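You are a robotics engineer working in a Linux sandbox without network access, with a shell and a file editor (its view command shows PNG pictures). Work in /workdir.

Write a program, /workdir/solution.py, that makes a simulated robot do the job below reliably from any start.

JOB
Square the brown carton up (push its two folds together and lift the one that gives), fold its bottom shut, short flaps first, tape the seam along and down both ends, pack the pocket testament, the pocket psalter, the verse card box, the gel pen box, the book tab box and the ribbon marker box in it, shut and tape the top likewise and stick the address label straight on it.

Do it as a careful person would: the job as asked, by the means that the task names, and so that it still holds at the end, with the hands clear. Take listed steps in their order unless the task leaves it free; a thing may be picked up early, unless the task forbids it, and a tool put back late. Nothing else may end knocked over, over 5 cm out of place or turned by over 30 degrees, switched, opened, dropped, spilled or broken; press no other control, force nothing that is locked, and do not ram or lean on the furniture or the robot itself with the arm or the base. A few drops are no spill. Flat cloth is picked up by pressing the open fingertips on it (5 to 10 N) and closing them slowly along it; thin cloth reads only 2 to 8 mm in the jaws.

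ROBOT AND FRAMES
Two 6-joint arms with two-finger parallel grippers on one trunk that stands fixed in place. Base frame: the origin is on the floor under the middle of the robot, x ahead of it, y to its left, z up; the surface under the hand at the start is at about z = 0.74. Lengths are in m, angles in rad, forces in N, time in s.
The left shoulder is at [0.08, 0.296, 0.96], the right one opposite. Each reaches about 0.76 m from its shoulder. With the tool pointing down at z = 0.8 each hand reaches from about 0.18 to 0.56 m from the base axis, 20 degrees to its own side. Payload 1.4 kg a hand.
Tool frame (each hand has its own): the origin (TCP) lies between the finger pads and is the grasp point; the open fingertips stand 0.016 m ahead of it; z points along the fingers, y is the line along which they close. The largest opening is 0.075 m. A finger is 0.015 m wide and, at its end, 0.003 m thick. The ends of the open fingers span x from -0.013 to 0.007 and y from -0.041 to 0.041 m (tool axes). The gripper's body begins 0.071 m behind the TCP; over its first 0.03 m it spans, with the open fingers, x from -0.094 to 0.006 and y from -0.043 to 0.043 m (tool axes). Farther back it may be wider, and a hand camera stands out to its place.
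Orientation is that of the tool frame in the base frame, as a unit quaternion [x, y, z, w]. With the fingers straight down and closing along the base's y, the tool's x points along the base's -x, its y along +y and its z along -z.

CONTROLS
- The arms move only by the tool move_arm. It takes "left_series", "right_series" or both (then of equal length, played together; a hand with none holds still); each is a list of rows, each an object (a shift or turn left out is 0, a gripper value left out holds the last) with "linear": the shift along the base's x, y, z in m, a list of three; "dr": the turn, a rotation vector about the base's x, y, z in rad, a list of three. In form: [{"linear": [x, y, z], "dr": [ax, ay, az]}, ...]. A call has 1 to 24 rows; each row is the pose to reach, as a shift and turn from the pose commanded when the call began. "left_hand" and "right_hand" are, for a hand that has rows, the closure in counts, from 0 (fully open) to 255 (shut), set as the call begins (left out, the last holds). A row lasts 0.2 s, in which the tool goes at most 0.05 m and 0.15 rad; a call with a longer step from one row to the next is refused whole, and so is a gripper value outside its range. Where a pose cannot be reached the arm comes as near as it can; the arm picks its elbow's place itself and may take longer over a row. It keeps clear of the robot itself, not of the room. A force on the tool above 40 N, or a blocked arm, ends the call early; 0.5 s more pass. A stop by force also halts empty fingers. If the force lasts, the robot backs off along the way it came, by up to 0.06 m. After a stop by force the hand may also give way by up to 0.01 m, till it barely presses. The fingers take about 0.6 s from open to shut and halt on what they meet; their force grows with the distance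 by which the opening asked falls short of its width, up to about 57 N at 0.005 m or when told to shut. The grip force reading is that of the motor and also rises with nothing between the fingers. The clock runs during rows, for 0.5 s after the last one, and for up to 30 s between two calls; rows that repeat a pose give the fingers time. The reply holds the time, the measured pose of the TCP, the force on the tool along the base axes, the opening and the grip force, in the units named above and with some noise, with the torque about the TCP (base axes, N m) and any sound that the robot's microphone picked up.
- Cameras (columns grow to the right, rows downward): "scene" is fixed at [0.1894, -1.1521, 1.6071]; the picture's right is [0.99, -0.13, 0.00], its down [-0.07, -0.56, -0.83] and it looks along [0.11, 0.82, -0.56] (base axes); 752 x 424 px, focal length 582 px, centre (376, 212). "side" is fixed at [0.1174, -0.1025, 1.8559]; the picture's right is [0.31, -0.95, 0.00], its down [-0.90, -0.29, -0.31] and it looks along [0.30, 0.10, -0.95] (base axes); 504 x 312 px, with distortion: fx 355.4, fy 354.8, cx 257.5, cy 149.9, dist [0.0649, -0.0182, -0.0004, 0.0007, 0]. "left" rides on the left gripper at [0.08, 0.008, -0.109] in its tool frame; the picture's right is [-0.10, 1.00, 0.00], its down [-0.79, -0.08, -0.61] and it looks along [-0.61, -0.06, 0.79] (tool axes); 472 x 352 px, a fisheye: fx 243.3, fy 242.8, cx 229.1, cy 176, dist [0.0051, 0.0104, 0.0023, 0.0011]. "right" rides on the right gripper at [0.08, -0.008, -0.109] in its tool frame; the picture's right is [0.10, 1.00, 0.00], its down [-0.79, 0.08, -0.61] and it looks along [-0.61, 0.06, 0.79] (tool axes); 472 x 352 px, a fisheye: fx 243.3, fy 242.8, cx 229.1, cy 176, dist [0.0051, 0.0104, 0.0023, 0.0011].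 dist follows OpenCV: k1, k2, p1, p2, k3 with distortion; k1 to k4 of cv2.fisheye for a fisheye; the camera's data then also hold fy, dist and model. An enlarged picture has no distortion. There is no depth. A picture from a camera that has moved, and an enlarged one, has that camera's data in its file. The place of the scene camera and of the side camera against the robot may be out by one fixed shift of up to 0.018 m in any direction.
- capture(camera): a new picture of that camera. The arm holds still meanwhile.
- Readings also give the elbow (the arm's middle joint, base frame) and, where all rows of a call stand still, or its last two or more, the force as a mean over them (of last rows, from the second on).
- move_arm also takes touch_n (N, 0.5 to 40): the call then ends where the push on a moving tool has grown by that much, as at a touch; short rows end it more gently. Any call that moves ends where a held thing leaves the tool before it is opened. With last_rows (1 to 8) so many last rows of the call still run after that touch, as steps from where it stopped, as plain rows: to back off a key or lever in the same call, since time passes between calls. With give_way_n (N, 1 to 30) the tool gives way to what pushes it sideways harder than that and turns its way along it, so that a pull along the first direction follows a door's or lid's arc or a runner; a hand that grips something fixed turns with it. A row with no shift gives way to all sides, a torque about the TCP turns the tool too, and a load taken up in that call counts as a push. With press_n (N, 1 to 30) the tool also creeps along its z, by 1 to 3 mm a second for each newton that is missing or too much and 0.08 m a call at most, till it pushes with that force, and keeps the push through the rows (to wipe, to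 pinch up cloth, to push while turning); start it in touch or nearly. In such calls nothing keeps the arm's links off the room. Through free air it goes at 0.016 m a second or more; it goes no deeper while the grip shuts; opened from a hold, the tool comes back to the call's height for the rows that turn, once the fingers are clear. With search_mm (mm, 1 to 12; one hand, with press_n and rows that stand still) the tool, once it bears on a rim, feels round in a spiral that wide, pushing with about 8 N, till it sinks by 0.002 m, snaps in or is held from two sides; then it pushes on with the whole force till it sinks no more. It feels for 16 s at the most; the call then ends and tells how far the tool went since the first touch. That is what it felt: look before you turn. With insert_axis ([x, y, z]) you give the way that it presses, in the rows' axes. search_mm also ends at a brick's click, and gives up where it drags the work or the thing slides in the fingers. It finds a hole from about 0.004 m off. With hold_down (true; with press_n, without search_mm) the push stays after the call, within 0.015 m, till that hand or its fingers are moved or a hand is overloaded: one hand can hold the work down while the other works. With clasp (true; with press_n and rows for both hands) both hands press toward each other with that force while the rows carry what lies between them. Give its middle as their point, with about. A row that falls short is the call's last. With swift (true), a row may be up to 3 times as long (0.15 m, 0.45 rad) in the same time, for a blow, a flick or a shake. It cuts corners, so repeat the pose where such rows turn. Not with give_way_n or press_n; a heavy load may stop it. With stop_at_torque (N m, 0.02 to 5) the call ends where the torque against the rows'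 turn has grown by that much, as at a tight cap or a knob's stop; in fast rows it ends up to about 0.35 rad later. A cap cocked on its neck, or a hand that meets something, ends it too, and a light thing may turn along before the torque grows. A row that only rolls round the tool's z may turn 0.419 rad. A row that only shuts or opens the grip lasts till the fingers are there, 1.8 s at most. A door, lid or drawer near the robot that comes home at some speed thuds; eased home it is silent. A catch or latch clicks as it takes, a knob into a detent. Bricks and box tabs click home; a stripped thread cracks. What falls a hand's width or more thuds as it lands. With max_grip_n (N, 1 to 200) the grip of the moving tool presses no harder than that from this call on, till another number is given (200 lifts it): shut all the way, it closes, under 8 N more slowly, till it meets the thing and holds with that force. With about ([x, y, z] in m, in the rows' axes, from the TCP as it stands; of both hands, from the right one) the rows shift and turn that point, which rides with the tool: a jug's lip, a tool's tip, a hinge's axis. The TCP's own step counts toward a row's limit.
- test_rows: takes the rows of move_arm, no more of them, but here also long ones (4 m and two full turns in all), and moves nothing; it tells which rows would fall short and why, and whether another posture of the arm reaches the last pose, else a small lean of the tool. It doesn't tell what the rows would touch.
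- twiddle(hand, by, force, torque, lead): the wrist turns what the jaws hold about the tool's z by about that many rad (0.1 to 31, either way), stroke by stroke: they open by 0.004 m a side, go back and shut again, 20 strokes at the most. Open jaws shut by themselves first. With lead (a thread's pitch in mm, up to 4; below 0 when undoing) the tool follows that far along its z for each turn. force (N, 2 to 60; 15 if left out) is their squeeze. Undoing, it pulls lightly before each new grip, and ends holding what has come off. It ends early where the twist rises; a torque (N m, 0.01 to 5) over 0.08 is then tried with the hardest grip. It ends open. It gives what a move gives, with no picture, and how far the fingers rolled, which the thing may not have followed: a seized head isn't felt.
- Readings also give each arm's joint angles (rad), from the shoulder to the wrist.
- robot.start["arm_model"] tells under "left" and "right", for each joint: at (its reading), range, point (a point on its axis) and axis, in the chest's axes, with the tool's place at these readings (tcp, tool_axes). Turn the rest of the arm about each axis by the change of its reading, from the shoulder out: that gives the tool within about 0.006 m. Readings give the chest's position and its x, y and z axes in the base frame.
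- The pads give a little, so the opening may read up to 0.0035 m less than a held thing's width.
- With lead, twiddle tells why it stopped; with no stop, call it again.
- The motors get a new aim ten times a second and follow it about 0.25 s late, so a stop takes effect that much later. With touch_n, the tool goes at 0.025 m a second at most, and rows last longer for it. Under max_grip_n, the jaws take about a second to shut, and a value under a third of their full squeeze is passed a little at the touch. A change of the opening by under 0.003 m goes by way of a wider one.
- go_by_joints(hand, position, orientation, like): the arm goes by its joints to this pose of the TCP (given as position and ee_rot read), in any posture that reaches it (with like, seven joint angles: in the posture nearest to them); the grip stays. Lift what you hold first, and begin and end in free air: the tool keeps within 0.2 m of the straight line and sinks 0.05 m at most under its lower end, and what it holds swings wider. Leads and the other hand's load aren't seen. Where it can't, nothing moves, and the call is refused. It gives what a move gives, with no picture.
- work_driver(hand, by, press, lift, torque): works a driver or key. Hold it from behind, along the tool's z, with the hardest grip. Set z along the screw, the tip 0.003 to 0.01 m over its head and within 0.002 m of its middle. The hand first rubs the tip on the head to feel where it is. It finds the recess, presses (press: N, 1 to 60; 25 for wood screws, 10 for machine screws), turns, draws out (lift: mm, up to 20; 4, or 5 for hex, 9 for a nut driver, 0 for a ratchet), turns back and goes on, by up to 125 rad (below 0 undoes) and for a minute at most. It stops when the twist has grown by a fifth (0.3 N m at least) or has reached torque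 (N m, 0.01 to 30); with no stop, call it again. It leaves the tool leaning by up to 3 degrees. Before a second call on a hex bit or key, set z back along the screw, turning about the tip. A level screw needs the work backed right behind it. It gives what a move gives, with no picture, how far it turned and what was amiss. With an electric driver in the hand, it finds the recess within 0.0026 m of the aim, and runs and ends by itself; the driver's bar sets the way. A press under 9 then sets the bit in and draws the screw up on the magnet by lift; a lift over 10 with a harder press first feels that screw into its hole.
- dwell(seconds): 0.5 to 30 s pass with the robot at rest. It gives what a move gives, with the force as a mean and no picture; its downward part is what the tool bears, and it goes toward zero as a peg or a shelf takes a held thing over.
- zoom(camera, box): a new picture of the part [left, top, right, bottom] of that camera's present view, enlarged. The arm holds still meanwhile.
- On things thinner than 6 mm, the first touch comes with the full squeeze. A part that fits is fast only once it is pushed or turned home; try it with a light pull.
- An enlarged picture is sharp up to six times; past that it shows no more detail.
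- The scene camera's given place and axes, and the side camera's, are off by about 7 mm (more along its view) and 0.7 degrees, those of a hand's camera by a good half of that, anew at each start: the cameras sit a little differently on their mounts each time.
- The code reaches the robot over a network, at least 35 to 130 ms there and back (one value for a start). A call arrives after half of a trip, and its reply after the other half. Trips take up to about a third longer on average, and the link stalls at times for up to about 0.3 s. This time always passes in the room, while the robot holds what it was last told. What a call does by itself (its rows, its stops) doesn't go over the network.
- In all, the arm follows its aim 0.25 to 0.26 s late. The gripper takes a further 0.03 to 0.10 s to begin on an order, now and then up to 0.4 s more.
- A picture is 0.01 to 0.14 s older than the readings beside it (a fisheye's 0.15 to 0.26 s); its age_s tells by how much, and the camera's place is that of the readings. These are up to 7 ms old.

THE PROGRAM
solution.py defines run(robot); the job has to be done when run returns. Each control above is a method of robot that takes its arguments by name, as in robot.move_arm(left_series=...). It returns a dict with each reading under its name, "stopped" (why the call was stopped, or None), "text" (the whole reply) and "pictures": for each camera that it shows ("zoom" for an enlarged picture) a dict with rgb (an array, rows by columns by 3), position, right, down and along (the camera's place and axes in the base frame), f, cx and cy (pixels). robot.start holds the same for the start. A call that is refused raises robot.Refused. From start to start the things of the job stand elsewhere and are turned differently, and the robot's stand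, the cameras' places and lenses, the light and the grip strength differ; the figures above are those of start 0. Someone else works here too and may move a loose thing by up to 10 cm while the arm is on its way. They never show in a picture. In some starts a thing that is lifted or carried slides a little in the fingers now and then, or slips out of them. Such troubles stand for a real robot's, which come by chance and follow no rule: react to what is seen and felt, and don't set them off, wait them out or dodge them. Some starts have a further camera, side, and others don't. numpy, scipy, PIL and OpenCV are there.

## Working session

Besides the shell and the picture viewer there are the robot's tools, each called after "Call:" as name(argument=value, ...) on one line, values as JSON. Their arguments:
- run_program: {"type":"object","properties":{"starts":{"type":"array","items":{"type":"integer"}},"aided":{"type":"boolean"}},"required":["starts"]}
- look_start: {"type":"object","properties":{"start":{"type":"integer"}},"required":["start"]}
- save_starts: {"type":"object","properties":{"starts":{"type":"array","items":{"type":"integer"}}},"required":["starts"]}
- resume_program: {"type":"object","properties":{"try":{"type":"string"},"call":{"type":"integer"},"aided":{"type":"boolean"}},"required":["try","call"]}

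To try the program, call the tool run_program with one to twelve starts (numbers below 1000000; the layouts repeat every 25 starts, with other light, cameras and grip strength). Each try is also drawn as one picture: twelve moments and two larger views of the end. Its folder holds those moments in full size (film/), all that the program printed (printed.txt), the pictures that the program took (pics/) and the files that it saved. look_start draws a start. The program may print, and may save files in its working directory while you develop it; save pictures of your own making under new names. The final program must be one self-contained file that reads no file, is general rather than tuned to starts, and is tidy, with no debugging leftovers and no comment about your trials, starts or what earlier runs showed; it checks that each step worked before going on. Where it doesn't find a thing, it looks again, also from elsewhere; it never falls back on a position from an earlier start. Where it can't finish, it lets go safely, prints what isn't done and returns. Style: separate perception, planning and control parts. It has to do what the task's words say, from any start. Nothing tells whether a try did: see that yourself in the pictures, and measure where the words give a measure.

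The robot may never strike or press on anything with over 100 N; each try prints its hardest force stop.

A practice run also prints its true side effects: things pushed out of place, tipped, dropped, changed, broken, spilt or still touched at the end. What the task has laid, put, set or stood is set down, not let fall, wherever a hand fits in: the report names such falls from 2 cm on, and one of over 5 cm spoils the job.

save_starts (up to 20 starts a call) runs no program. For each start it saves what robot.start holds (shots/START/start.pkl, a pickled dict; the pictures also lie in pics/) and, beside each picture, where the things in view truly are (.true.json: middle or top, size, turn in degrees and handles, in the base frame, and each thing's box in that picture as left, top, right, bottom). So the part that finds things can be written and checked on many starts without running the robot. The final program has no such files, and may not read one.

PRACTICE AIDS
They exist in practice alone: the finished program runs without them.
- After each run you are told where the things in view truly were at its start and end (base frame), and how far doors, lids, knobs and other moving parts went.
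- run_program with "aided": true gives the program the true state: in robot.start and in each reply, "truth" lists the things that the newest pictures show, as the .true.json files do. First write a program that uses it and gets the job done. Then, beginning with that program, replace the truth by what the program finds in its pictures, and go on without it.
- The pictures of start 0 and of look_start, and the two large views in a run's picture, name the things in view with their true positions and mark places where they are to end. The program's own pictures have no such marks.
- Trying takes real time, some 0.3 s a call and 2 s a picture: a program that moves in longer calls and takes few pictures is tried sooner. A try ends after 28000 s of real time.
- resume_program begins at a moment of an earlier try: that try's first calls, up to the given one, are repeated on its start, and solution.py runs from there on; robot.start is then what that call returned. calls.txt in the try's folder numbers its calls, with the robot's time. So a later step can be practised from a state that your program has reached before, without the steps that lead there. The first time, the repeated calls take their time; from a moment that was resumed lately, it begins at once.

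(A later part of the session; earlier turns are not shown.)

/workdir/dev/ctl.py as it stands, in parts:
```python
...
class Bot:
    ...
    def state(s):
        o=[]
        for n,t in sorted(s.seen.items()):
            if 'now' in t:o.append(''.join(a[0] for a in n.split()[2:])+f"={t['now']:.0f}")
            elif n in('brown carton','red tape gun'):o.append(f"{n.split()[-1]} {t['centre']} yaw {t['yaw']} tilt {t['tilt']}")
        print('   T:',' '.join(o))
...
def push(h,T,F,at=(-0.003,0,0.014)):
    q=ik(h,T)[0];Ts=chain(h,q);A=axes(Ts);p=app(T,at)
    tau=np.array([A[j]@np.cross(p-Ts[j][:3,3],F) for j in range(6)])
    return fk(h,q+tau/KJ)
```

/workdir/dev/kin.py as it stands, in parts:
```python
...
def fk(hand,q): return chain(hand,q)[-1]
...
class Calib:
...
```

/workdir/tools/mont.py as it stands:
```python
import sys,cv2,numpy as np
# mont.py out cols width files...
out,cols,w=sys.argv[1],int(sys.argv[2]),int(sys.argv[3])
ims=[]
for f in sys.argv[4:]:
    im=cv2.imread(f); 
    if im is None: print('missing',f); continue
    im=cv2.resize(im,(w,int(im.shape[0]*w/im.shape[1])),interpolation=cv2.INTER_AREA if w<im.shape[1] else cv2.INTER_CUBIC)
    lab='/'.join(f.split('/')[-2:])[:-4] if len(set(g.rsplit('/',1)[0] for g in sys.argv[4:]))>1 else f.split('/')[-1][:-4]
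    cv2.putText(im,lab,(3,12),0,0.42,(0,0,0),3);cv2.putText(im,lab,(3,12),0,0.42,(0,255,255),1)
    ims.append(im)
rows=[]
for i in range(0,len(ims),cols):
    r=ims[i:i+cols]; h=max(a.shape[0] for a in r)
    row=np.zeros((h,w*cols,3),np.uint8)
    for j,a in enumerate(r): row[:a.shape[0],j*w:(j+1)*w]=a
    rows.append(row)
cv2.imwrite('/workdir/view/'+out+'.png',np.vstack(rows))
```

```bash
cd /workdir; cat dev/t3.py; cat dev/t1.py; python3 - <<'E'
import pickle
S=pickle.load(open('shots/10/start.pkl','rb'))
print(S.keys()); print(S['text']); print({k:(v if k!='rgb' else v.shape) for k,v in S['pictures']['left'].items()});print({k:(v if k!='rgb' else v.shape) for k,v in S['pictures']['side'].items()})
for s in range(25):
    S=pickle.load(open(f'shots/{s}/start.pkl','rb'));print(s,S['chest position'],S['left_position'],S['right_position'],list(S['pictures']),[round(x,2) for x in S['pictures']['scene']['position']])
E
```

```text
import pickle,sys
from vis import *
np.set_printoptions(precision=2,suppress=True,linewidth=200)
rng=np.random.default_rng(0)
for run in sys.argv[1:]:
  D,C=pickle.load(open(f'/tmp/{run}.pkl','rb'));out={}
  for h in('left','right'):
    A=[d for d in D if d['hand']==h]
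    for d in A:
        d['v']=View(d['pic']);d['q']=ik(h,d['T'])[0];d['s']=sag(h,d['q']);d['mount']=inv(fk(h,d['q']))@d['v'].T0
    M=np.array([np.r_[d['mount'][:3,3],rotvec(d['mount'][:3,:3])] for d in A]);print(M.mean(0).round(4).tolist(),M.std(0)*1000)
    def fit(E):
        def res(x):
            c=Calib(h,x);return np.concatenate([((d['v'].proj(d['X'][::3],c.at(d['q'],d['s'])@d['mount']@c.mount)-d['e'][::3])*d['n'][::3]).sum(1)/2 for d in E]+[x/PRIOR])
        r=least_squares(res,np.zeros(18),loss='soft_l1',x_scale=0.01,max_nfev=25);return Calib(h,r.x),np.median(np.abs(r.fun))*2
    c,m=fit(A);print(run,h,m,c.x/PRIOR);out[h]=c.x
    for n in(6,8,12):
        e=[]
        for k in range(4):
            c2,_=fit([A[i] for i in rng.choice(30,n,replace=False)])
            e.append(np.sqrt(np.mean([np.sum((c.true(d['T'])[:3,3]-c2.true(d['T'])[:3,3])**2) for d in A]))*1000)
        print(n,np.array(e))
  pickle.dump(out,open(f'cal{run.split("start")[1]}.pkl','wb'))
import pickle,sys
from vis import *
np.set_printoptions(precision=1,suppress=True,linewidth=200)
D,Tr=pickle.load(open(f'../runs/{sys.argv[1]}/data.pkl','rb'))
c=Tr['brown carton'];C=pose([*c['centre'][:2],0.743],rz(np.radians(c['yaw']+90)))
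boxes=[(C@T,h) for T,h in panels(np.radians(2.3)).values()]
KEEP=True
PP=panels(np.radians(2.3));top=[(C@T@pose([0,0,-TH/2]),h*[1,1,0.01]) for n,(T,h) in PP.items() if n[0] in 'lb'];low=[(C@T,h) for n,(T,h) in PP.items() if n[0] in 'fr']
ims=[];out=[]
for h in('left','right'):
  S=np.array([d['pic']['rgb'].mean(2) for d in D if d['hand']==h]);grip=cv2.dilate((np.percentile(S,80,axis=0)<70).astype(np.uint8),np.ones((9,9)))>0
  for d in D:
    if d['hand']!=h:continue
    v=View(d['pic'])
    G=app(C,np.array([[x,y,0.008] for x in np.linspace(-.08,.08,9) for y in np.linspace(-.2,.06,12)]))
    cc=v.sample(v.proj(G)[None])[0];cc=cc[cc.mean(1)>60];ref=np.median(chroma(cc),0)
    like=lambda c:np.exp(-0.5*(((chroma(c)-ref)/[0.09,0.14])**2).sum(-1)**2)
    x=np.zeros(6);f=lambda x:pose(v.T0[:3,3]+x[3:],rot(x[:3])@v.T0[:3,:3])
    for reach in(35,25,12,6,4,3):
        I,P,X,N,Dd=outline(top,v.T[:3,3]);
        bot=np.isfinite(hits(low,v.T[:3,3],X+N*0.0005)).any(0)|np.isfinite(hits(low,v.T[:3,3],X+N*0.003)).any(0);X,N,Dd=X[~bot|KEEP],N[~bot|KEEP],Dd[~bot|KEEP]
        ok,e,n=find_edges(v,X,N,Dd,like,reach)
        ei=np.clip(e.round().astype(int),0,[471,351]);ok&=~grip[ei[:,1],ei[:,0]]
        r=least_squares(lambda x:np.r_[((v.proj(X[ok],f(x))-e[ok])*n[ok]).sum(1),x[3:]/0.02*reach/3],x,loss='cauchy',f_scale=reach/6);x=r.x;v.T=f(x)
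    sd=np.sqrt(np.diag(np.linalg.inv(r.jac.T@r.jac)))
    Tt=v.T@inv(v.T0)@d['T']
    print(h[0],ok.sum(),round(np.median(np.abs(r.fun)),2),'q',np.degrees(d['q']).round(),'rot(tool)',np.degrees(x[:3]@d['T'][:3,:3]),'tcp',(Tt[:3,3]-d['T'][:3,3])*1000,'sd',round(sd[3:].max()*1000,1))
    out.append(dict(d,X=X[ok],e=e[ok],n=n[ok],Tc=v.T))
    im=v.rgb[:,:,::-1].copy()
    for p in v.proj(X[ok]):cv2.circle(im,tuple(p.round().astype(int)),0,(0,255,0),-1)
    ims.append(im)
pickle.dump((out,C),open(f'/tmp/{sys.argv[1]}.pkl','wb'))
ims=ims[::10];cv2.imwrite('../view/a.png',np.vstack([np.hstack(ims[i:i+3]) for i in range(0,6,3)]))
dict_keys(['stopped', 'text', 'time', 'left_position', 'left_ee_rot', 'left_ft_force', 'left_ft_torque', 'left_gripper_width', 'left_finger_force', 'left_joint angles', 'left_elbow', 'right_position', 'right_ee_rot', 'right_ft_force', 'right_ft_torque', 'right_gripper_width', 'right_finger_force', 'right_joint angles', 'right_elbow', 'chest position', 'chest axes', 'pictures', 'arm_model'])
time: 0.0
left_position: [0.3331, 0.2131, 0.9922]
left_ee_rot: [0.003, 1.0, 0.003, 0.002]
left_ft_force: [-0.3, 0.2, -0.4]
left_ft_torque: [0.05, -0.02, -0.05]
left_gripper_width: 0.0752
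left_finger_force: 0.1
left_joint angles: [0.271, 0.216, 0.0, 1.536, 1.388, 1.576, 0.265]
left_elbow: [0.1318, 0.2801, 1.2165]
right_position: [0.268, -0.0579, 0.9556]
right_ee_rot: [-0.002, 1.0, -0.001, 0.003]
right_ft_force: [0.3, -0.6, 0.2]
right_ft_torque: [0.02, 0.01, 0.02]
right_gripper_width: 0.0751
right_finger_force: 0.1
right_joint angles: [0.768, 0.295, 0.0, 1.581, 1.262, 1.576, 0.764]
right_elbow: [0.1321, -0.2303, 1.2142]
chest position: [-0.0001, -0.0, 0.96]
chest axes: [[1.0, 0.0, 0.0], [0.0, 1.0, 0.0], [0.0, 0.0, 1.0]]
{'position': array([0.2527, 0.2207, 1.1009]), 'right': array([0.104 , 0.9946, 0.0052]), 'down': array([ 0.7852, -0.0853,  0.6133]), 'along': array([ 0.6104, -0.0596, -0.7898]), 'f': 243.3, 'cx': 229.1, 'cy': 176.0, 'fy': 242.8, 'dist': array([0.0051, 0.0104, 0.0023, 0.0011]), 'model': 'fisheye', 'age_s': 0.222, 'rgb': (352, 472, 3)}
{'position': array([0.053 , 0.7068, 1.3979]), 'right': array([-0.8632, -0.5048,  0.    ]), 'down': array([-0.3218,  0.5502, -0.7705]), 'along': array([ 0.389 , -0.6651, -0.6374]), 'f': 425.1, 'cx': 257.5, 'cy': 149.9, 'fy': 424.4, 'dist': array([ 0.0649, -0.0182, -0.0004,  0.0007,  0.    ]), 'model': 'radial', 'age_s': 0.041, 'rgb': (312, 504, 3)}
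0 [0.0001, -0.0001, 0.9599] [0.3114, 0.2423, 0.9835] [0.2726, -0.0214, 0.9813] ['scene', 'right', 'left', 'side'] [np.float64(0.19), np.float64(-1.15), np.float64(1.61)]
1 [-0.0002, -0.0002, 0.9601] [0.2666, 0.2918, 0.955] [0.2733, 0.0157, 0.9795] ['scene', 'right', 'left', 'side'] [np.float64(0.61), np.float64(0.88), np.float64(1.82)]
2 [-0.0, 0.0001, 0.9601] [0.2853, 0.2763, 1.0049] [0.2728, -0.0257, 0.9557] ['scene', 'right', 'left', 'side'] [np.float64(0.75), np.float64(0.63), np.float64(1.52)]
3 [-0.0001, -0.0001, 0.9601] [0.2924, 0.1617, 0.9766] [0.3131, -0.1162, 0.9562] ['scene', 'right', 'left', 'side'] [np.float64(0.16), np.float64(-0.78), np.float64(1.51)]
4 [-0.0002, -0.0001, 0.9599] [0.287, 0.2732, 0.9555] [0.2744, -0.0168, 0.9557] ['scene', 'right', 'left', 'side'] [np.float64(0.56), np.float64(-0.65), np.float64(1.56)]
5 [0.0, -0.0001, 0.96] [0.348, 0.2749, 0.9557] [0.2725, -0.0315, 0.9558] ['scene', 'right', 'left', 'side'] [np.float64(-0.15), np.float64(-1.11), np.float64(1.53)]
6 [-0.0001, -0.0001, 0.9602] [0.3158, 0.2384, 0.9554] [0.2706, -0.0347, 0.9559] ['scene', 'right', 'left', 'side'] [np.float64(0.58), np.float64(-0.82), np.float64(1.89)]
7 [-0.0002, -0.0001, 0.96] [0.3195, 0.2349, 0.9554] [0.2708, -0.0454, 0.9556] ['scene', 'right', 'left', 'side'] [np.float64(0.15), np.float64(-0.68), np.float64(1.6)]
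8 [0.0, -0.0002, 0.9598] [0.3661, 0.2469, 0.9559] [0.2679, -0.0571, 0.9556] ['scene', 'right', 'left', 'side'] [np.float64(0.56), np.float64(-0.79), np.float64(1.53)]
9 [-0.0, -0.0, 0.96] [0.3039, 0.5514, 0.9562] [0.3101, -0.1245, 0.9947] ['scene', 'right', 'left', 'side'] [np.float64(0.01), np.float64(0.8), np.float64(1.91)]
10 [-0.0001, -0.0, 0.96] [0.3331, 0.2131, 0.9922] [0.268, -0.0579, 0.9556] ['scene', 'right', 'left', 'side'] [np.float64(0.04), np.float64(-0.89), np.float64(1.38)]
11 [-0.0, -0.0001, 0.96] [0.2231, 0.6089, 0.9566] [0.2734, 0.0201, 0.9558] ['scene', 'right', 'left', 'side'] [np.float64(0.1), np.float64(0.56), np.float64(1.69)]
12 [0.0001, 0.0001, 0.9598] [0.3563, 0.3293, 0.956] [0.2739, -0.0004, 0.956] ['scene', 'right', 'left', 'side'] [np.float64(0.67), np.float64(-0.55), np.float64(1.63)]
13 [0.0, -0.0001, 0.9601] [0.247, 0.3055, 0.9558] [0.2726, 0.0311, 0.9559] ['scene', 'right', 'left', 'side'] [np.float64(0.05), np.float64(0.83), np.float64(1.44)]
14 [-0.0001, 0.0, 0.9602] [0.2767, 0.2831, 1.0138] [0.272, 0.024, 0.9787] ['scene', 'right', 'left', 'side'] [np.float64(0.65), np.float64(0.63), np.float64(1.56)]
15 [-0.0001, -0.0, 0.96] [0.2615, 0.2968, 0.9557] [0.2706, 0.0471, 0.9561] ['scene', 'right', 'left', 'side'] [np.float64(0.09), np.float64(-0.73), np.float64(1.37)]
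16 [-0.0002, 0.0001, 0.96] [0.3266, 0.2209, 0.9938] [0.3239, -0.0808, 0.9561] ['scene', 'right', 'left', 'side'] [np.float64(0.16), np.float64(-0.69), np.float64(1.66)]
17 [0.0001, -0.0, 0.9599] [0.3199, 0.3618, 0.9552] [0.2731, 0.0057, 0.9564] ['scene', 'right', 'left', 'side'] [np.float64(0.56), np.float64(-0.71), np.float64(1.54)]
18 [0.0, 0.0, 0.9599] [0.356, 0.1723, 0.956] [0.3132, -0.1196, 0.9558] ['scene', 'right', 'left', 'side'] [np.float64(0.01), np.float64(-1.19), np.float64(1.6)]
19 [0.0001, -0.0, 0.9598] [0.325, 0.2248, 0.9557] [0.272, -0.0255, 0.9561] ['scene', 'right', 'left', 'side'] [np.float64(0.6), np.float64(0.73), np.float64(1.45)]
20 [0.0001, -0.0002, 0.9601] [0.3546, 0.1764, 0.9556] [0.2678, -0.059, 0.9839] ['scene', 'right', 'left', 'side'] [np.float64(-0.01), np.float64(-0.79), np.float64(1.43)]
21 [0.0001, -0.0, 0.96] [0.2583, 0.3001, 1.0234] [0.2725, -0.0113, 0.9558] ['scene', 'right', 'left', 'side'] [np.float64(0.68), np.float64(0.81), np.float64(1.91)]
22 [-0.0, -0.0002, 0.96] [0.2889, 0.1699, 1.0108] [0.3216, -0.087, 0.9562] ['scene', 'right', 'left', 'side'] [np.float64(0.1), np.float64(-0.72), np.float64(1.56)]
23 [0.0, -0.0, 0.9601] [0.3525, 0.1779, 0.956] [0.3089, -0.1265, 0.9559] ['scene', 'right', 'left', 'side'] [np.float64(-0.22), np.float64(-1.09), np.float64(1.54)]
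24 [0.0, 0.0002, 0.9601] [0.3315, 0.2137, 0.9558] [0.2689, -0.0458, 0.9558] ['scene', 'right', 'left', 'side'] [np.float64(-0.19), np.float64(-1.12), np.float64(1.55)]
```

```bash
cd /workdir; python3 tools/mont.py a 4 500 $(for i in 1 2 3 5 7 8 11 13 16 17 18 22; do echo shots/$i/pics/000_scene.png; done)
```

```text
(no output)
```

View /workdir/view/a.png

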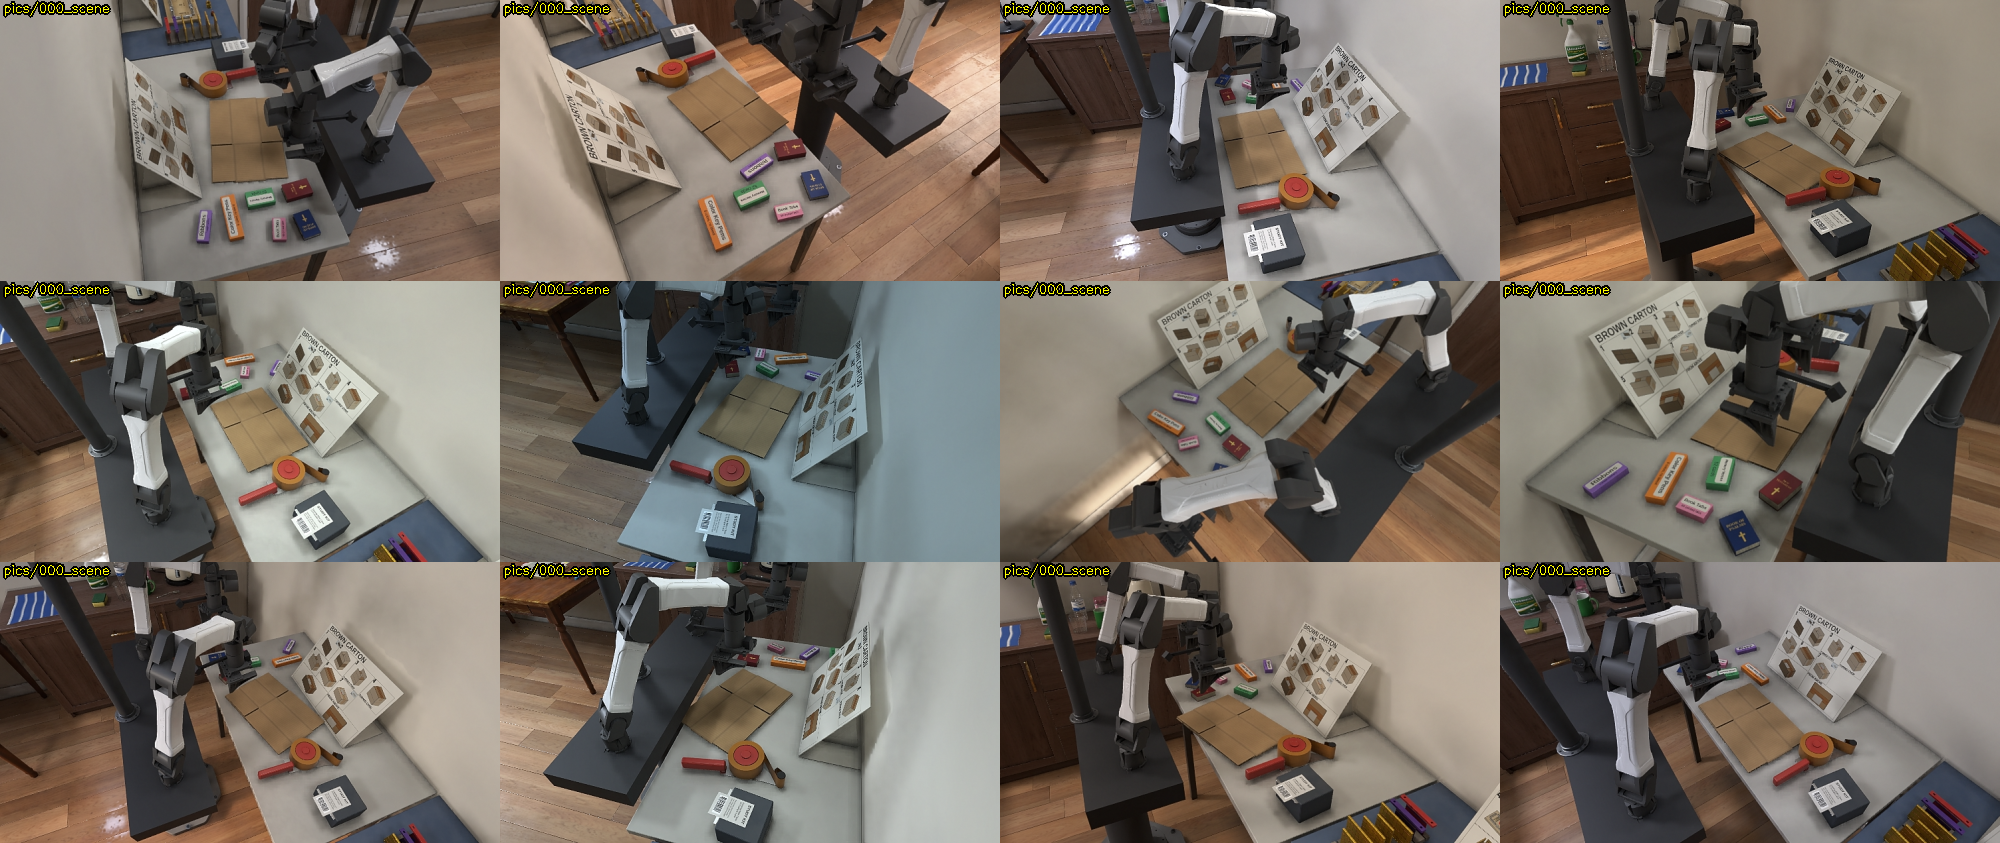

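```bash
cd /workdir; ls runs/00[7-9]*/v* runs/01[0-2]*/v* runs/03[1-6]*/v* | tr '\n' ' '; head -12 runs/025_start10/printed.txt; grep -n "TEXT\|^[-0-9]" runs/037_start10/printed.txt | cut -c1-150
```

```text
runs/007_start10/v01_r.png runs/007_start10/v02_20.png runs/007_start10/v03_60.png runs/007_start10/v04_90.png runs/007_start10/v05_50.png runs/007_start10/v06_90.png runs/007_start10/v07_115.png runs/007_start10/v08_50.png runs/007_start10/v09_later.png runs/008_start10/v01_pre.png runs/008_start10/v02_grip.png runs/008_start10/v03_lift.png runs/008_start10/v04_hang.png runs/008_start10/v05_rolled.png runs/008_start10/v06_lifted.png runs/008_start10/v07_lifted.png runs/008_start10/v08_tilted.png runs/008_start10/v09_pulled.png runs/009_start10/v01_40.png runs/009_start10/v02_90.png runs/009_start10/v03_40.png runs/009_start10/v04_later.png runs/010_start10/v01_40.png runs/010_start10/v02_90.png runs/010_start10/v03_40.png runs/010_start10/v04_later.png runs/011_start10/v01_s.png runs/011_start10/v02_s.png runs/011_start10/v03_s.png runs/011_start10/v04_e.png runs/012_start10/v01_l.png runs/012_start10/v02_r.png runs/012_start10/v03_l.png runs/012_start10/v04_r.png runs/031_start10/v01_pre.png runs/031_start10/v02_held.png runs/031_start10/v03_piv.png runs/031_start10/v04_hang.png runs/032_start10/v01_held.png runs/032_start10/v02_pre.png runs/032_start10/v03_on.png runs/032_start10/v04_up.png runs/033_start10/v01_on.png runs/033_start10/v02_mid.png runs/033_start10/v03_edge.png runs/033_start10/v04_up.png runs/034_start10/v01_on.png runs/034_start10/v02_up.png runs/034_start10/v03_on.png runs/034_start10/v04_up.png runs/034_start10/v05_on.png runs/034_start10/v06_up.png runs/035_start10/v01_a.png runs/035_start10/v02_up.png runs/036_start10/v01_a.png runs/036_start10/v02_b.png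 crack 20
   T: carton [0.387, -0.007, 0.742] yaw -100.0 tilt 0 bw=152 lbf=0 ltf=0 lw=28 rbf=-0 rtf=-0 rw=28
   T: carton [0.387, -0.007, 0.742] yaw -100.0 tilt 0 bw=157 fbf=0 lbf=0 ltf=0 lw=23 rtf=-0 rw=23
   T: carton [0.387, -0.007, 0.742] yaw -100.0 tilt 0 bw=157 lbf=0 ltf=0 lw=23 rbf=-0 rtf=-0 rw=23
#13 t=26.9 l p=[0.3872 0.0762 0.7553] e=[-1.3  8.9 -0.9] er=[2.2 0.5 0.2] F=[ 1.  11.6 10.5] w=0.0002
#13 t=26.9 r p=[ 0.3865 -0.1154  0.9017] e=[-3.  -8.8 -4. ] er=[-2.4  0.5 -0. ] F=[-3.7 -5.9  0.4] w=0.05
   T: carton [0.387, -0.044, 0.745] yaw -90.0 tilt 1 bw=79 lbf=0 ltf=2 lw=101 rbf=-0 rtf=-0 rw=101
#14 t=28.9 r p=[ 0.3863 -0.1148  0.8947] e=[ 5.4  8.3 11.1] er=[ 3.2 -1.4  0.1] F=[-0.2 -5.  15.4] w=0.0508
   T: carton [0.386, -0.046, 0.743] yaw -90.0 tilt 1 bw=76 lbf=0 ltf=2 lw=104 rbf=-0 rtf=-0 rw=104
   T: carton [0.386, -0.047, 0.742] yaw -90.0 tilt 0 bbf=0 btf=0 bw=75 lw=105 rbf=-0 rtf=-0 rw=105
#16 t=34.0 r p=[ 0.3858 -0.0414  0.8614] e=[ 3.2  0.8 10.6] er=[ 1.6 -0.7  0.1] F=[-1.7 -7.7 17.8] w=0.0494
   T: carton [0.386, -0.047, 0.742] yaw -90.0 tilt 0 bbf=0 btf=0 bw=45 lw=135 rbf=-0 rtf=-0 rw=135
1:-0.2 0.05 35 (0, 0, 0) [-0.9  2.5 -7.4]   roller [ 0.0022 -0.2019  0.0496] tilt 34.4 axis [1.     0.0002 0.0052]
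2:0 0.04 40 (0, 0, 0) [-1.6 -1.6 -6.4]   roller [-0.0016  0.0014  0.041 ] tilt 39.9 axis [0.9999 0.009  0.0065]
3:   TEXT ['heard: rip']
4:0 0.012 40 (0, 0, 0) [2.8 0.9 1.4]   roller [0.0069 0.0091 0.0217] tilt 41.2 axis [0.9997 0.0024 0.0237]
5:0 0.012 40 (0, 0, -2) [-2.1  0.2 -4.3]   roller [0.008  0.0075 0.0205] tilt 41.3 axis [ 0.9998 -0.0023  0.0197]
6:0 0.012 40 (0, 0, -4) [-2.4 -1.1 -2.6]   roller [0.0065 0.0079 0.0187] tilt 41.4 axis [ 0.9999 -0.0041  0.0142]
7:0 0.012 40 (0, 0, -6) [1.4 0.2 6.2]   roller [0.0068 0.0063 0.0162] tilt 41.1 axis [ 0.9999 -0.0055  0.0141]
8:0 0.025 40 (0, 0, 0) [-1.7 -1.3 -7.9]   roller [0.0036 0.0027 0.0281] tilt 40.3 axis [0.9999 0.0041 0.0121]
9:-0.06 0.025 45 (0, 0, 0) [-0.9  1.  -6.2]   roller [ 0.0066 -0.0609  0.0279] tilt 44.8 axis [ 0.9999 -0.0088  0.012 ]
10:   TEXT ['heard: snap, rip']
11:-0.06 0.012 45 (0, 0, -6) [-0.9 -1.6  5.3]   roller [ 0.0007 -0.0543  0.0156] tilt 45.9 axis [ 1.     -0.0026 -0.0008]
12:-0.06 0.03 45 (0, 0, 0) [-2.2 -0.1 -7.8]   roller [ 0.0042 -0.0582  0.0301] tilt 44.8 axis [0.9999 0.0063 0.0153]
13:-0.14 0.03 60 (0, 0, 0) [ 0.9 -1.7 -1.4]   roller [ 0.0036 -0.143   0.0257] tilt 59.2 axis [ 1.     -0.0053  0.0066]
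14:-0.135 -0.008 70 (0, 0, 0) [-0.4  1.5 -2.8]   roller [ 0.0031 -0.1362 -0.0115] tilt 69.4 axis [ 1.     -0.0081 -0.001 ]
15:   TEXT ['heard: snap, rip']
16:-0.125 -0.008 70 (0, 5, 0) [-0.6 -8.7 -3.6]   roller [ 0.0097 -0.1287 -0.0137] tilt 68.6 axis [ 0.9993 -0.0062  0.0362]
17:   TEXT ['heard: rip']
18:-0.125 -0.055 70 (0, 5, 0) [ 0.3 -3.8 -1.2]   roller [ 0.0058 -0.1286 -0.0602] tilt 68.6 axis [ 0.9996 -0.0008  0.0267]
19:-0.125 -0.055 50 (0, 5, 0) [-1.  -5.3 -7.4]   roller [ 0.0021 -0.1267 -0.0564] tilt 49.4 axis [0.9997 0.0148 0.0178]
20:   TEXT ['heard: snap']
21:-0.125 -0.055 40 (0, 5, 0) [-1.4 -7.8 -4.7]   roller [ 0.0114 -0.1264 -0.0521] tilt 39.6 axis [0.9993 0.0037 0.0365]
22:-0.15 -0.05 20 (0, 0, 0) [-2.7 -1.6 -7.9]   roller [ 0.0076 -0.1484 -0.0478] tilt 20.0 axis [0.9997 0.0108 0.0218]
23:-0.15 0 20 (0, 0, 0) [-2.1  1.  -6.4]   roller [ 0.0853 -0.1482  0.0017] tilt 20.3 axis [ 0.9999 -0.0001  0.013 ]
```

```bash
cd /workdir; python3 tools/mont.py a 3 640 runs/008_start10/v01_pre.png runs/008_start10/v04_hang.png runs/031_start10/v03_piv.png runs/031_start10/v04_hang.png runs/034_start10/v03_on.png runs/034_start10/v04_up.png
```

```text
(no output)
```

View /workdir/view/a.png

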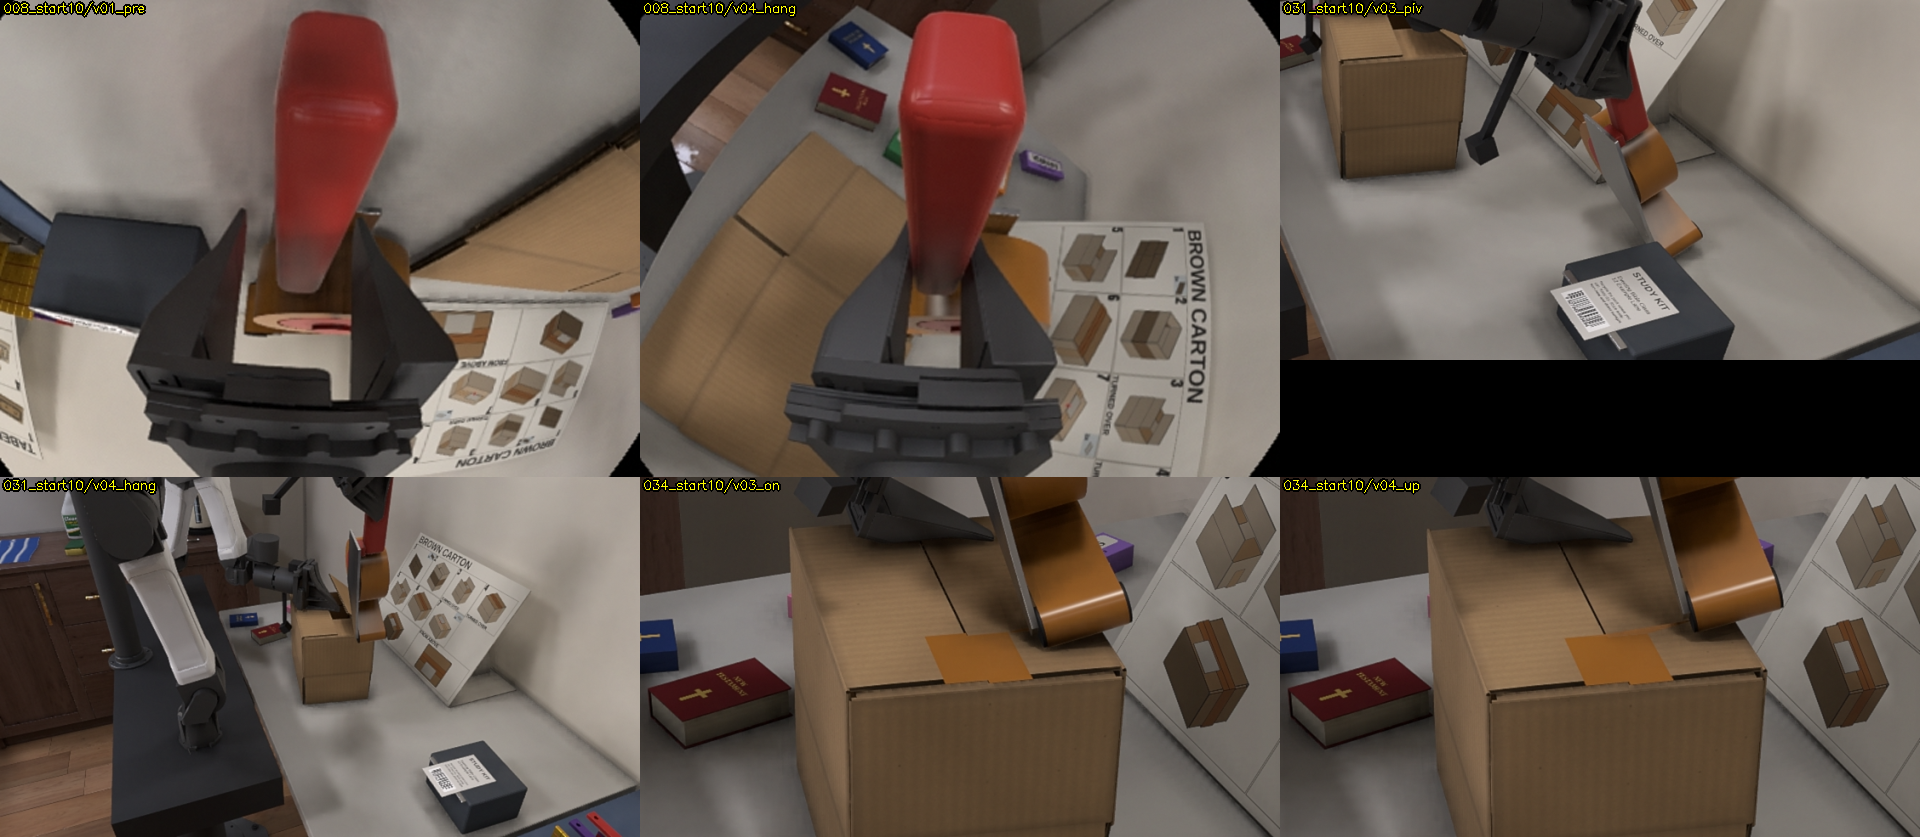

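```bash
cd /workdir; cat > src/00_head.py <<'E'
"""Set up, pack, tape and label a shipping carton with two arms.

The file has five parts: models (geometry, arms, things), perception, planning,
control, and the job, which strings the steps together and checks each of them.
Poses are 4 x 4 matrices in the base frame; a stack of them is a path. Lengths
are in metres and forces in newtons; angles are in degrees, except joint angles.
"""
from collections import namedtuple
from dataclasses import dataclass, field, replace

import cv2
import numpy as np
from scipy.optimize import least_squares
from scipy.spatial.transform import Rotation

HANDS = ("left", "right")
SIDE = {"left": 1.0, "right": -1.0}
TABLE = 0.74


class Setback(Exception):
    """A step did not have its effect, or cannot be carried out."""
E
cat > src/10_geometry.py <<'E'
# ======================================================================================
# Models: geometry
# ======================================================================================

def vec(x=0.0, y=0.0, z=0.0):
    return np.stack(np.broadcast_arrays(x, y, z), -1).astype(float)


def norm(v):
    return np.linalg.norm(v, axis=-1)


def unit(v):
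    return v / (norm(v)[..., None] + 1e-12)


def identity(shape):
    T = np.empty(shape + (4, 4))
    T[...] = np.eye(4)
    return T


def shift(v):
    T = identity(np.shape(v)[:-1])
    T[..., :3, 3] = v
    return T


def at(x=0.0, y=0.0, z=0.0):
    return shift(vec(x, y, z))


def turn(axis, degrees):
    T = identity(np.shape(degrees))
    i, j = (axis + 1) % 3, (axis + 2) % 3
    T[..., i, i] = T[..., j, j] = cos(degrees)
    T[..., j, i] = sin(degrees)
    T[..., i, j] = -sin(degrees)
    return T


def Rx(degrees):
    return turn(0, degrees)


def Ry(degrees):
    return turn(1, degrees)


def Rz(degrees):
    return turn(2, degrees)


def sin(degrees):
    return np.sin(np.radians(degrees))


def cos(degrees):
    return np.cos(np.radians(degrees))


def twist(x):
    """The pose with shift x[:3] and rotation vector x[3:]."""
    x = np.array(x, float)
    T = shift(x[..., :3])
    T[..., :3, :3] = Rotation.from_rotvec(x[..., 3:]).as_matrix()
    return T


def inverse(T):
    U = identity(T.shape[:-2])
    U[..., :3, :3] = np.swapaxes(T[..., :3, :3], -1, -2)
    U[..., :3, 3] = -rotate(U, origin(T))
    return U


def origin(T):
    return T[..., :3, 3]


def rotate(T, v):
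    return (T[..., :3, :3] @ np.asarray(v, float)[..., None])[..., 0]


def place(T, points):
    """Points (n x 3) given in the frame T, in the frame that T is given in."""
    return np.asarray(points, float) @ np.swapaxes(T[..., :3, :3], -1, -2) + T[..., None, :3, 3]


def difference(A, B):
    """The shift and the rotation vector, in base axes, that lead from A to B."""
    R = B[..., :3, :3] @ np.swapaxes(A[..., :3, :3], -1, -2)
    return origin(B) - origin(A), Rotation.from_matrix(R).as_rotvec()


def blend(A, B, share):
    move, spin = difference(A, B)
    share = np.asarray(share, float)[..., None]
    T = shift(origin(A) + share * move)
    T[..., :3, :3] = Rotation.from_rotvec(share * spin).as_matrix() @ A[..., :3, :3]
    return T


def heading(T):
    return np.degrees(np.arctan2(T[..., 1, 0], T[..., 0, 0]))


def on_table(x, y, yaw=0.0):
    return at(x, y, TABLE) @ Rz(yaw)


def path(*poses):
    """Poses and paths joined into one path."""
    return np.concatenate([np.reshape(T, (-1, 4, 4)) for T in poses])


def subdivide(paths, step, spin):
    """Paths of equal length, cut alike into steps of at most step (m) and spin (rad)."""
    steps = [difference(P[:-1], P[1:]) for P in paths.values()]
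    need = np.max([np.maximum(norm(m) / step, norm(s) / spin) for m, s in steps], axis=0)
    counts = np.maximum(np.ceil(need), 1).astype(int)
    leg = np.repeat(np.arange(len(counts)), counts)
    share = np.concatenate([np.arange(1, n + 1) / n for n in counts])
    return {name: path(P[0], blend(P[leg], P[leg + 1], share)) for name, P in paths.items()}
E
cat > src/20_arm.py <<'E'
# ======================================================================================
# Models: the arms
# ======================================================================================

DOWN = Ry(180)                      # fingers straight down, camera toward the robot
FROM_TIP = at(z=-0.015)             # the TCP as seen from the fingertips
FULL_OPENING = 0.075

JOINT_LOW = np.array([-2.583, -1.536, -1.536, -1.536, -1.536, -2.059])
JOINT_HIGH = np.array([2.583, 2.059, 1.483, 1.536, 1.536, 2.059])
JOINT_STIFFNESS = np.array([280, 280, 280, 13.5, 13.5, 12.0])          # N m / rad
JOINT_FLEX = np.radians([0, 0.1, 0.1, 0.5, 0.7, 0])                    # unread, per N m
JOINT_PLAY = np.radians([0, 0.25, 0.1, 0.1, 0.1, 0])
LINK_MASSES = ((1, (0, 0, 0.13), 1.4), (2, (0.12, 0, 0.05), 1.0), (3, (0.05, 0, 0.02), 0.45),
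               (4, (0.03, 0, 0), 0.4), (5, (0.08, 0, 0), 0.6))
LINK_OFFSETS = (at(0.02), at(z=0.264), at(0.245, 0, 0.06), at(0.074))
FLANGE = at(0.1663, 0, -0.044) @ Ry(90)


def arm_spheres():
    """Balls that cover an arm: link, centre, radius and the finger (-1, 0, 1) they ride on."""
    rods = [(1, (0, 0, 0.05), (0, 0, 0.264), 0.042, 5, 0),
            (2, (0.05, 0, 0.06), (0.245, 0, 0.06), 0.038, 6, 0),
            (3, (0.03, 0, 0.04), (0.03, 0, 0.04), 0.034, 1, 0),
            (3, (0.074, 0, 0.055), (0.074, 0, 0), 0.035, 3, 0),
            (6, (-0.044, 0, -0.14), (-0.044, 0, -0.1), 0.031, 3, 0),
            (6, (-0.083, -0.035, -0.08), (-0.083, 0.035, -0.08), 0.012, 4, 0),
            (6, (-0.005, -0.035, -0.08), (-0.005, 0.035, -0.08), 0.012, 4, 0),
            (6, (0.01, 0, -0.125), (0.06, 0, -0.125), 0.008, 4, 0),
            (6, (0.088, 0, -0.119), (0.088, 0, -0.119), 0.02, 1, 0)]
    for s in (-1, 1):
        rods += [(6, (0, s * 0.002, 0.011), (-0.002, s * 0.008, -0.022), 0.004, 4, s),
                 (6, (-0.004, s * 0.009, -0.036), (-0.004, s * 0.017, -0.06), 0.008, 3, s),
                 (6, (-0.02, s * 0.003, -0.006), (-0.078, s * 0.016, -0.062), 0.006, 5, s)]
    balls = [(link, centre, radius, finger) for link, a, b, radius, count, finger in rods
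             for centre in np.linspace(a, b, count)]
    return [np.array(column) for column in zip(*balls)]


BALL_LINK, BALL_CENTRE, BALL_RADIUS, BALL_FINGER = arm_spheres()
BALL_IS_TIP = (BALL_FINGER != 0) & (BALL_CENTRE[:, 2] > -0.03)


class Arm:
    """One arm's kinematics, with the errors by which it differs from its readings.

    errors: six joint offsets, the twist of the arm's foot and the twist of its camera.
    """

    ERROR_SPREAD = np.r_[np.radians([1, 1, 1, 3, 3, 3]), [0.012] * 3, np.radians([0.6, 0.6, 0.01]),
                         [0.004] * 3, np.radians([0.4] * 3)]

    def __init__(self, hand, errors=np.zeros(18)):
        self.hand = hand
        self.errors = errors
        self.foot = at(0.06, 0.3 * SIDE[hand], 0.96)
        self.misplacement = self.foot @ twist(errors[6:12]) @ inverse(self.foot)
        self.camera_twist = twist(errors[12:])

    def frames(self, q):
        """The nominal frames of the six links and of the tool."""
        a = np.degrees(np.moveaxis(q, -1, 0))
        frames = [self.foot @ Rz(a[0])]
        for offset, joint in zip(LINK_OFFSETS, (Ry(a[1]), Ry(a[2]), Ry(a[3]), Rz(-a[4]))):
            frames.append(frames[-1] @ offset @ joint)
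        frames.append(frames[-1] @ Rx(a[5]))
        return frames + [frames[-1] @ FLANGE]

    def solve(self, T):
        """Nominal joint angles for a tool pose, and the reach that is left (negative: too far)."""
        wrist = inverse(self.foot) @ T @ inverse(FLANGE)
        x, y, z = np.moveaxis(origin(wrist), -1, 0)
        q1 = np.arctan2(y, x)
        M = Rz(-np.degrees(q1)) @ wrist
        q5 = -np.arcsin(np.clip(M[..., 1, 0], -1, 1))
        pitch = np.arctan2(-M[..., 2, 0], M[..., 0, 0])
        q6 = np.arctan2(-M[..., 1, 2], M[..., 1, 1])
        out, up = np.hypot(x, y) - 0.02 - 0.074 * np.cos(pitch), z + 0.074 * np.sin(pitch)
        upper, fore, span = 0.264, np.hypot(0.245, 0.06), np.hypot(out, up)
        bend = np.arccos(np.clip((span ** 2 - upper ** 2 - fore ** 2) / (2 * upper * fore), -1, 1))
        q2 = np.arctan2(out, up) - np.arctan2(fore * np.sin(bend), upper + fore * np.cos(bend))
        q3 = bend - np.arctan2(0.245, 0.06)
        q4 = (pitch - q2 - q3 + np.pi) % (2 * np.pi) - np.pi
        return np.stack([q1, q2, q3, q4, q5, q6], -1), upper + fore - span

    @staticmethod
    def torques(frames, link, point, force):
        """The joint torques of a force (base axes) at a point of a link."""
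        spot = origin(frames[link]) + rotate(frames[link], point)
        torque = np.zeros(spot.shape[:-1] + (6,))
        for joint, (axis, sign) in enumerate(((2, 1), (1, 1), (1, 1), (1, 1), (2, -1), (0, 1))):
            if joint <= link:
                moment = np.cross(spot - origin(frames[joint]), force)
                torque[..., joint] = sign * (frames[joint][..., :3, axis] * moment).sum(-1)
        return torque

    def sag(self, q):
        """How far the arm's weight bends the joints beyond their readings."""
        frames = self.frames(q)
        load = sum(self.torques(frames, link, centre, (0, 0, -9.81 * mass))
                   for link, centre, mass in LINK_MASSES)
        return JOINT_FLEX * load + JOINT_PLAY * np.tanh(load / 0.05)

    def tool(self, q, sag=None):
        """Where the tool truly is when the joints read q."""
        sag = self.sag(q) if sag is None else sag
        return self.misplacement @ self.frames(q + self.errors[:6] + sag)[-1]

    def posture(self, T):
        """The joint readings, sag aside, of a true tool pose, and their room (rad) to a limit."""
        q, slack = self.solve(inverse(self.misplacement) @ T)
        q = q - self.errors[:6]
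        room = np.minimum(q - JOINT_LOW, JOINT_HIGH - q).min(-1)
        return q, np.minimum(room, 8 * slack)

    def true(self, reading):
        return self.tool(self.solve(reading)[0])

    def reading(self, T):
        """The pose to command so that the tool truly gets to T, within the joints' ranges."""
        q = self.posture(T)[0]
        q = np.clip(q - self.sag(q), JOINT_LOW + 0.01, JOINT_HIGH - 0.01)
        q[..., 2] = np.maximum(q[..., 2], -1.15)
        return self.frames(q)[-1]

    def pressing(self, T, force, point=(0, 0, 0.015)):
        """The pose to aim at so that the soft arm, held up at T, exerts the force there."""
        q = self.solve(inverse(self.misplacement) @ T)[0]
        frames = self.frames(q)
        bent = self.frames(q + self.torques(frames, 6, point, force) / JOINT_STIFFNESS)
        return T @ inverse(frames[-1]) @ bent[-1]

    def balls(self, q, opening, true=True):
        """The centres of the covering balls, truly or as the robot's own checks see them."""
        frames = np.stack(self.frames(q + self.errors[:6] if true else q), -3)
        frames = (self.misplacement @ frames if true else frames)[..., BALL_LINK, :, :]
        return origin(frames) + rotate(frames, BALL_CENTRE + vec(y=BALL_FINGER * opening / 2))
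E
cat > src/30_things.py <<'E'
# ======================================================================================
# Models: the things of the job
# ======================================================================================

# A convex part of a thing; its form is "box", "drum" (round about z) or "sheet" (thin in z).
Solid = namedtuple("Solid", "pose half colour form", defaults=(None, "box"))

BOARD = 0.0033
HALF_LENGTH, HALF_WIDTH = 0.1117, 0.0767        # to the middle of the walls' board
LONG_HINGE, SHORT_HINGE = 0.051, 0.0475         # flap hinges, from half the carton's height
FLAP = 0.075
FLAT = 2.3                                      # the wall angle of the carton as it comes

# Length, width, height and colour of what is to be packed.
ITEMS = {"pocket testament": (0.088, 0.056, 0.024, "maroon"),
         "pocket psalter": (0.084, 0.054, 0.018, "blue"),
         "verse card box": (0.088, 0.052, 0.024, "green"),
         "gel pen box": (0.145, 0.044, 0.022, "orange"),
         "book tab box": (0.070, 0.040, 0.020, "pink"),
         "ribbon marker box": (0.100, 0.036, 0.020, "purple")}


@dataclass(frozen=True)
class Carton:
    """The carton's state.

    ground: the frame on the table under the middle of its lowest wall or end, y along its length.
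    tumbles: quarter turns about y from lying with its bottom toward the robot.
    wall: the angle of the short walls, 90 when squared.
    bottom, top: the angles of the flaps on the front, left, back and right walls, 90 when shut.
    """

    ground: np.ndarray
    tumbles: int = 0
    wall: float = FLAT
    bottom: tuple = (0, 0, 0, 0)
    top: tuple = (0, 0, 0, 0)

    @property
    def middle(self):
        """The level frame in the middle of the squared carton."""
        lying = HALF_WIDTH + BOARD / 2
        heights = (lying, LONG_HINGE + FLAP, lying, LONG_HINGE + BOARD / 2 + 0.0005)
        return self.ground @ at(z=heights[self.tumbles])

    @property
    def mouth(self):
        """The level frame on the middle of the upper end's seam."""
        return self.middle @ at(z=LONG_HINGE + BOARD / 2)

    def with_upper_flaps(self, near, far, left, right):
        if self.tumbles == 1:
            return replace(self, bottom=(near, left, far, right))
        return replace(self, top=(far, left, near, right))

    def solids(self):
        body = self.middle @ Ry(90 * self.tumbles)
        rise = 2 * HALF_WIDTH * vec(0, -cos(self.wall), sin(self.wall))
        rise[2] += BOARD * max(0.0, cos(self.wall)) ** 8
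        right, left = vec(0, -HALF_LENGTH, -HALF_WIDTH), vec(0, HALF_LENGTH, -HALF_WIDTH)
        corners = [right, left, left + rise, right + rise, right]
        parts = []
        for i in range(4):
            run = corners[i + 1] - corners[i]
            slope = np.degrees(np.arctan2(run[2], run[1]))
            wall = body @ shift(corners[i] + run / 2) @ Rx(slope)
            hinge, half = (LONG_HINGE, SHORT_HINGE)[i % 2], norm(run) / 2 - BOARD / 2
            parts.append(Solid(wall, vec(hinge, half, BOARD / 2), "card", "sheet"))
            for end, angle in ((-1, self.bottom[i]), (1, self.top[i])):
                flap = wall @ at(end * hinge) @ Ry(-end * angle) @ at(end * FLAP / 2)
                parts.append(Solid(flap, vec(FLAP / 2, half - 0.003, BOARD / 2), "card", "sheet"))
        return parts


def item_solids(name, ground):
    """An item lying on the frame ground, its length along x."""
    *size, colour = ITEMS[name]
    return [Solid(ground @ at(z=size[2] / 2), np.array(size) / 2, colour)]


# The gun's frame lies in the middle of its roller: x from the handle toward the roller, z along
# the roller (up as it lies on the table). It lays tape while it travels toward its -y.
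ROLLER = 0.012
GUN_HALF_WIDTH = 0.029
GUN_HANDLE_Y = 0.0335
GUN_HANDLE_THICKNESS = 0.022
GUN_WEIGHT, GUN_BALANCE = 4.5, (-0.125, 0.05, 0)


def gun_solids(gun):
    return [Solid(gun @ at(-0.233, GUN_HANDLE_Y), vec(0.062, 0.011, 0.015), "red"),
            Solid(gun @ at(-0.1055, 0.0605), vec(0.053, 0.053, 0.024), "tape", "drum"),
            Solid(gun, vec(ROLLER, ROLLER, 0.024), "tape", "drum"),
            Solid(gun @ at(-0.058, -0.002) @ Rz(-10), vec(0.057, 0.001, 0.024), "tape")]


LABEL_HEIGHT = 0.075                # of the feeder's top over the table


def label_solids(label):
    """The label, its length along x."""
    return [Solid(label, vec(0.05, 0.031, 0.0002), "white", "sheet")]


def feeder_solids(label):
    return [Solid(label @ at(0.04, 0, -LABEL_HEIGHT / 2), vec(0.06, 0.047, LABEL_HEIGHT / 2))]


def fixed_solids(flat):
    """The table, the robot's own stand, and a slanted keep-out zone behind the flat carton."""
    x, y, _ = origin(flat.ground @ at(y=-HALF_WIDTH))
    return [Solid(at(0.6, 0, TABLE - 0.1), vec(1.0, 1.5, 0.1)),
            Solid(at(-0.05, 0, 0.86), vec(0.17, 0.42, 0.035)),
            Solid(at(-0.07, 0, 1.3), vec(0.04, 0.04, 0.45)),
            Solid(on_table(x + 0.165, y) @ Ry(25) @ at(0.1, 0, 0.15), vec(0.1, 0.17, 0.15))]
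E
cat > tools/build <<'E'
#!/bin/bash
# build [out]: joins src/*.py into one file
out=${1:-/workdir/dev/sol.py}; first=1; : > $out.tmp
for f in /workdir/src/*.py; do [ $first = 1 ] || printf '\n\n' >> $out.tmp; first=0; cat $f >> $out.tmp; done; mv $out.tmp $out
E
chmod +x tools/build; tools/build; cat > /tmp/t.py <<'E'
import sys;sys.path.insert(0,'/workdir/dev')
import kin,ctl,pickle,time
from sol import *
x=pickle.load(open('/workdir/dev/cal10.pkl','rb'))
rng=np.random.default_rng(0)
for h in HANDS:
    a=Arm(h,x[h]);c=kin.Calib(h,x[h]);q=rng.uniform(-.5,1,(20,6))
    T=a.frames(q)[-1];print(np.abs(T-[kin.fk(h,k) for k in q]).max(),np.abs(a.solve(T)[0]-q).max(),np.abs(a.true(T)-[c.true(t) for t in T]).max(),np.abs(a.reading(a.true(T))-T).max())
    print(np.abs(a.pressing(T,vec(0,3,-5))-[ctl.push(h,t,np.array([0,3,-5.]),(0,0,.015)) for t in T]).max(),a.pressing(T[0],vec(0,3,-5)).shape,np.degrees(x[h][:6]).round(1),x[h][6:9])
    t=time.time();[a.balls(a.posture(a.pressing(T,vec(0,3,-5)))[0],.03) for i in range(100)];print((time.time()-t)*10,'ms',len(BALL_LINK))
E
python3 /tmp/t.py
```

```text
2.498001805406602e-16 9.43689570931383e-16 4.371503159461554e-16 0.0007177727856090277
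0.002868867964061883 (4, 4) [-0.1 -1.1  0.4 -2.3  3.5  4.4] [0.0046 0.0071 0.0045]
0.5581474304199219 ms 55
2.220446049250313e-16 1.0547118733938987e-15 6.661338147750939e-16 0.001352346933744475
0.0013309446289351684 (4, 4) [ 0.1 -0.7  0.2 -0.9  1.5  1.5] [-0.0002  0.0031  0.0005]
0.5268073081970215 ms 55
```

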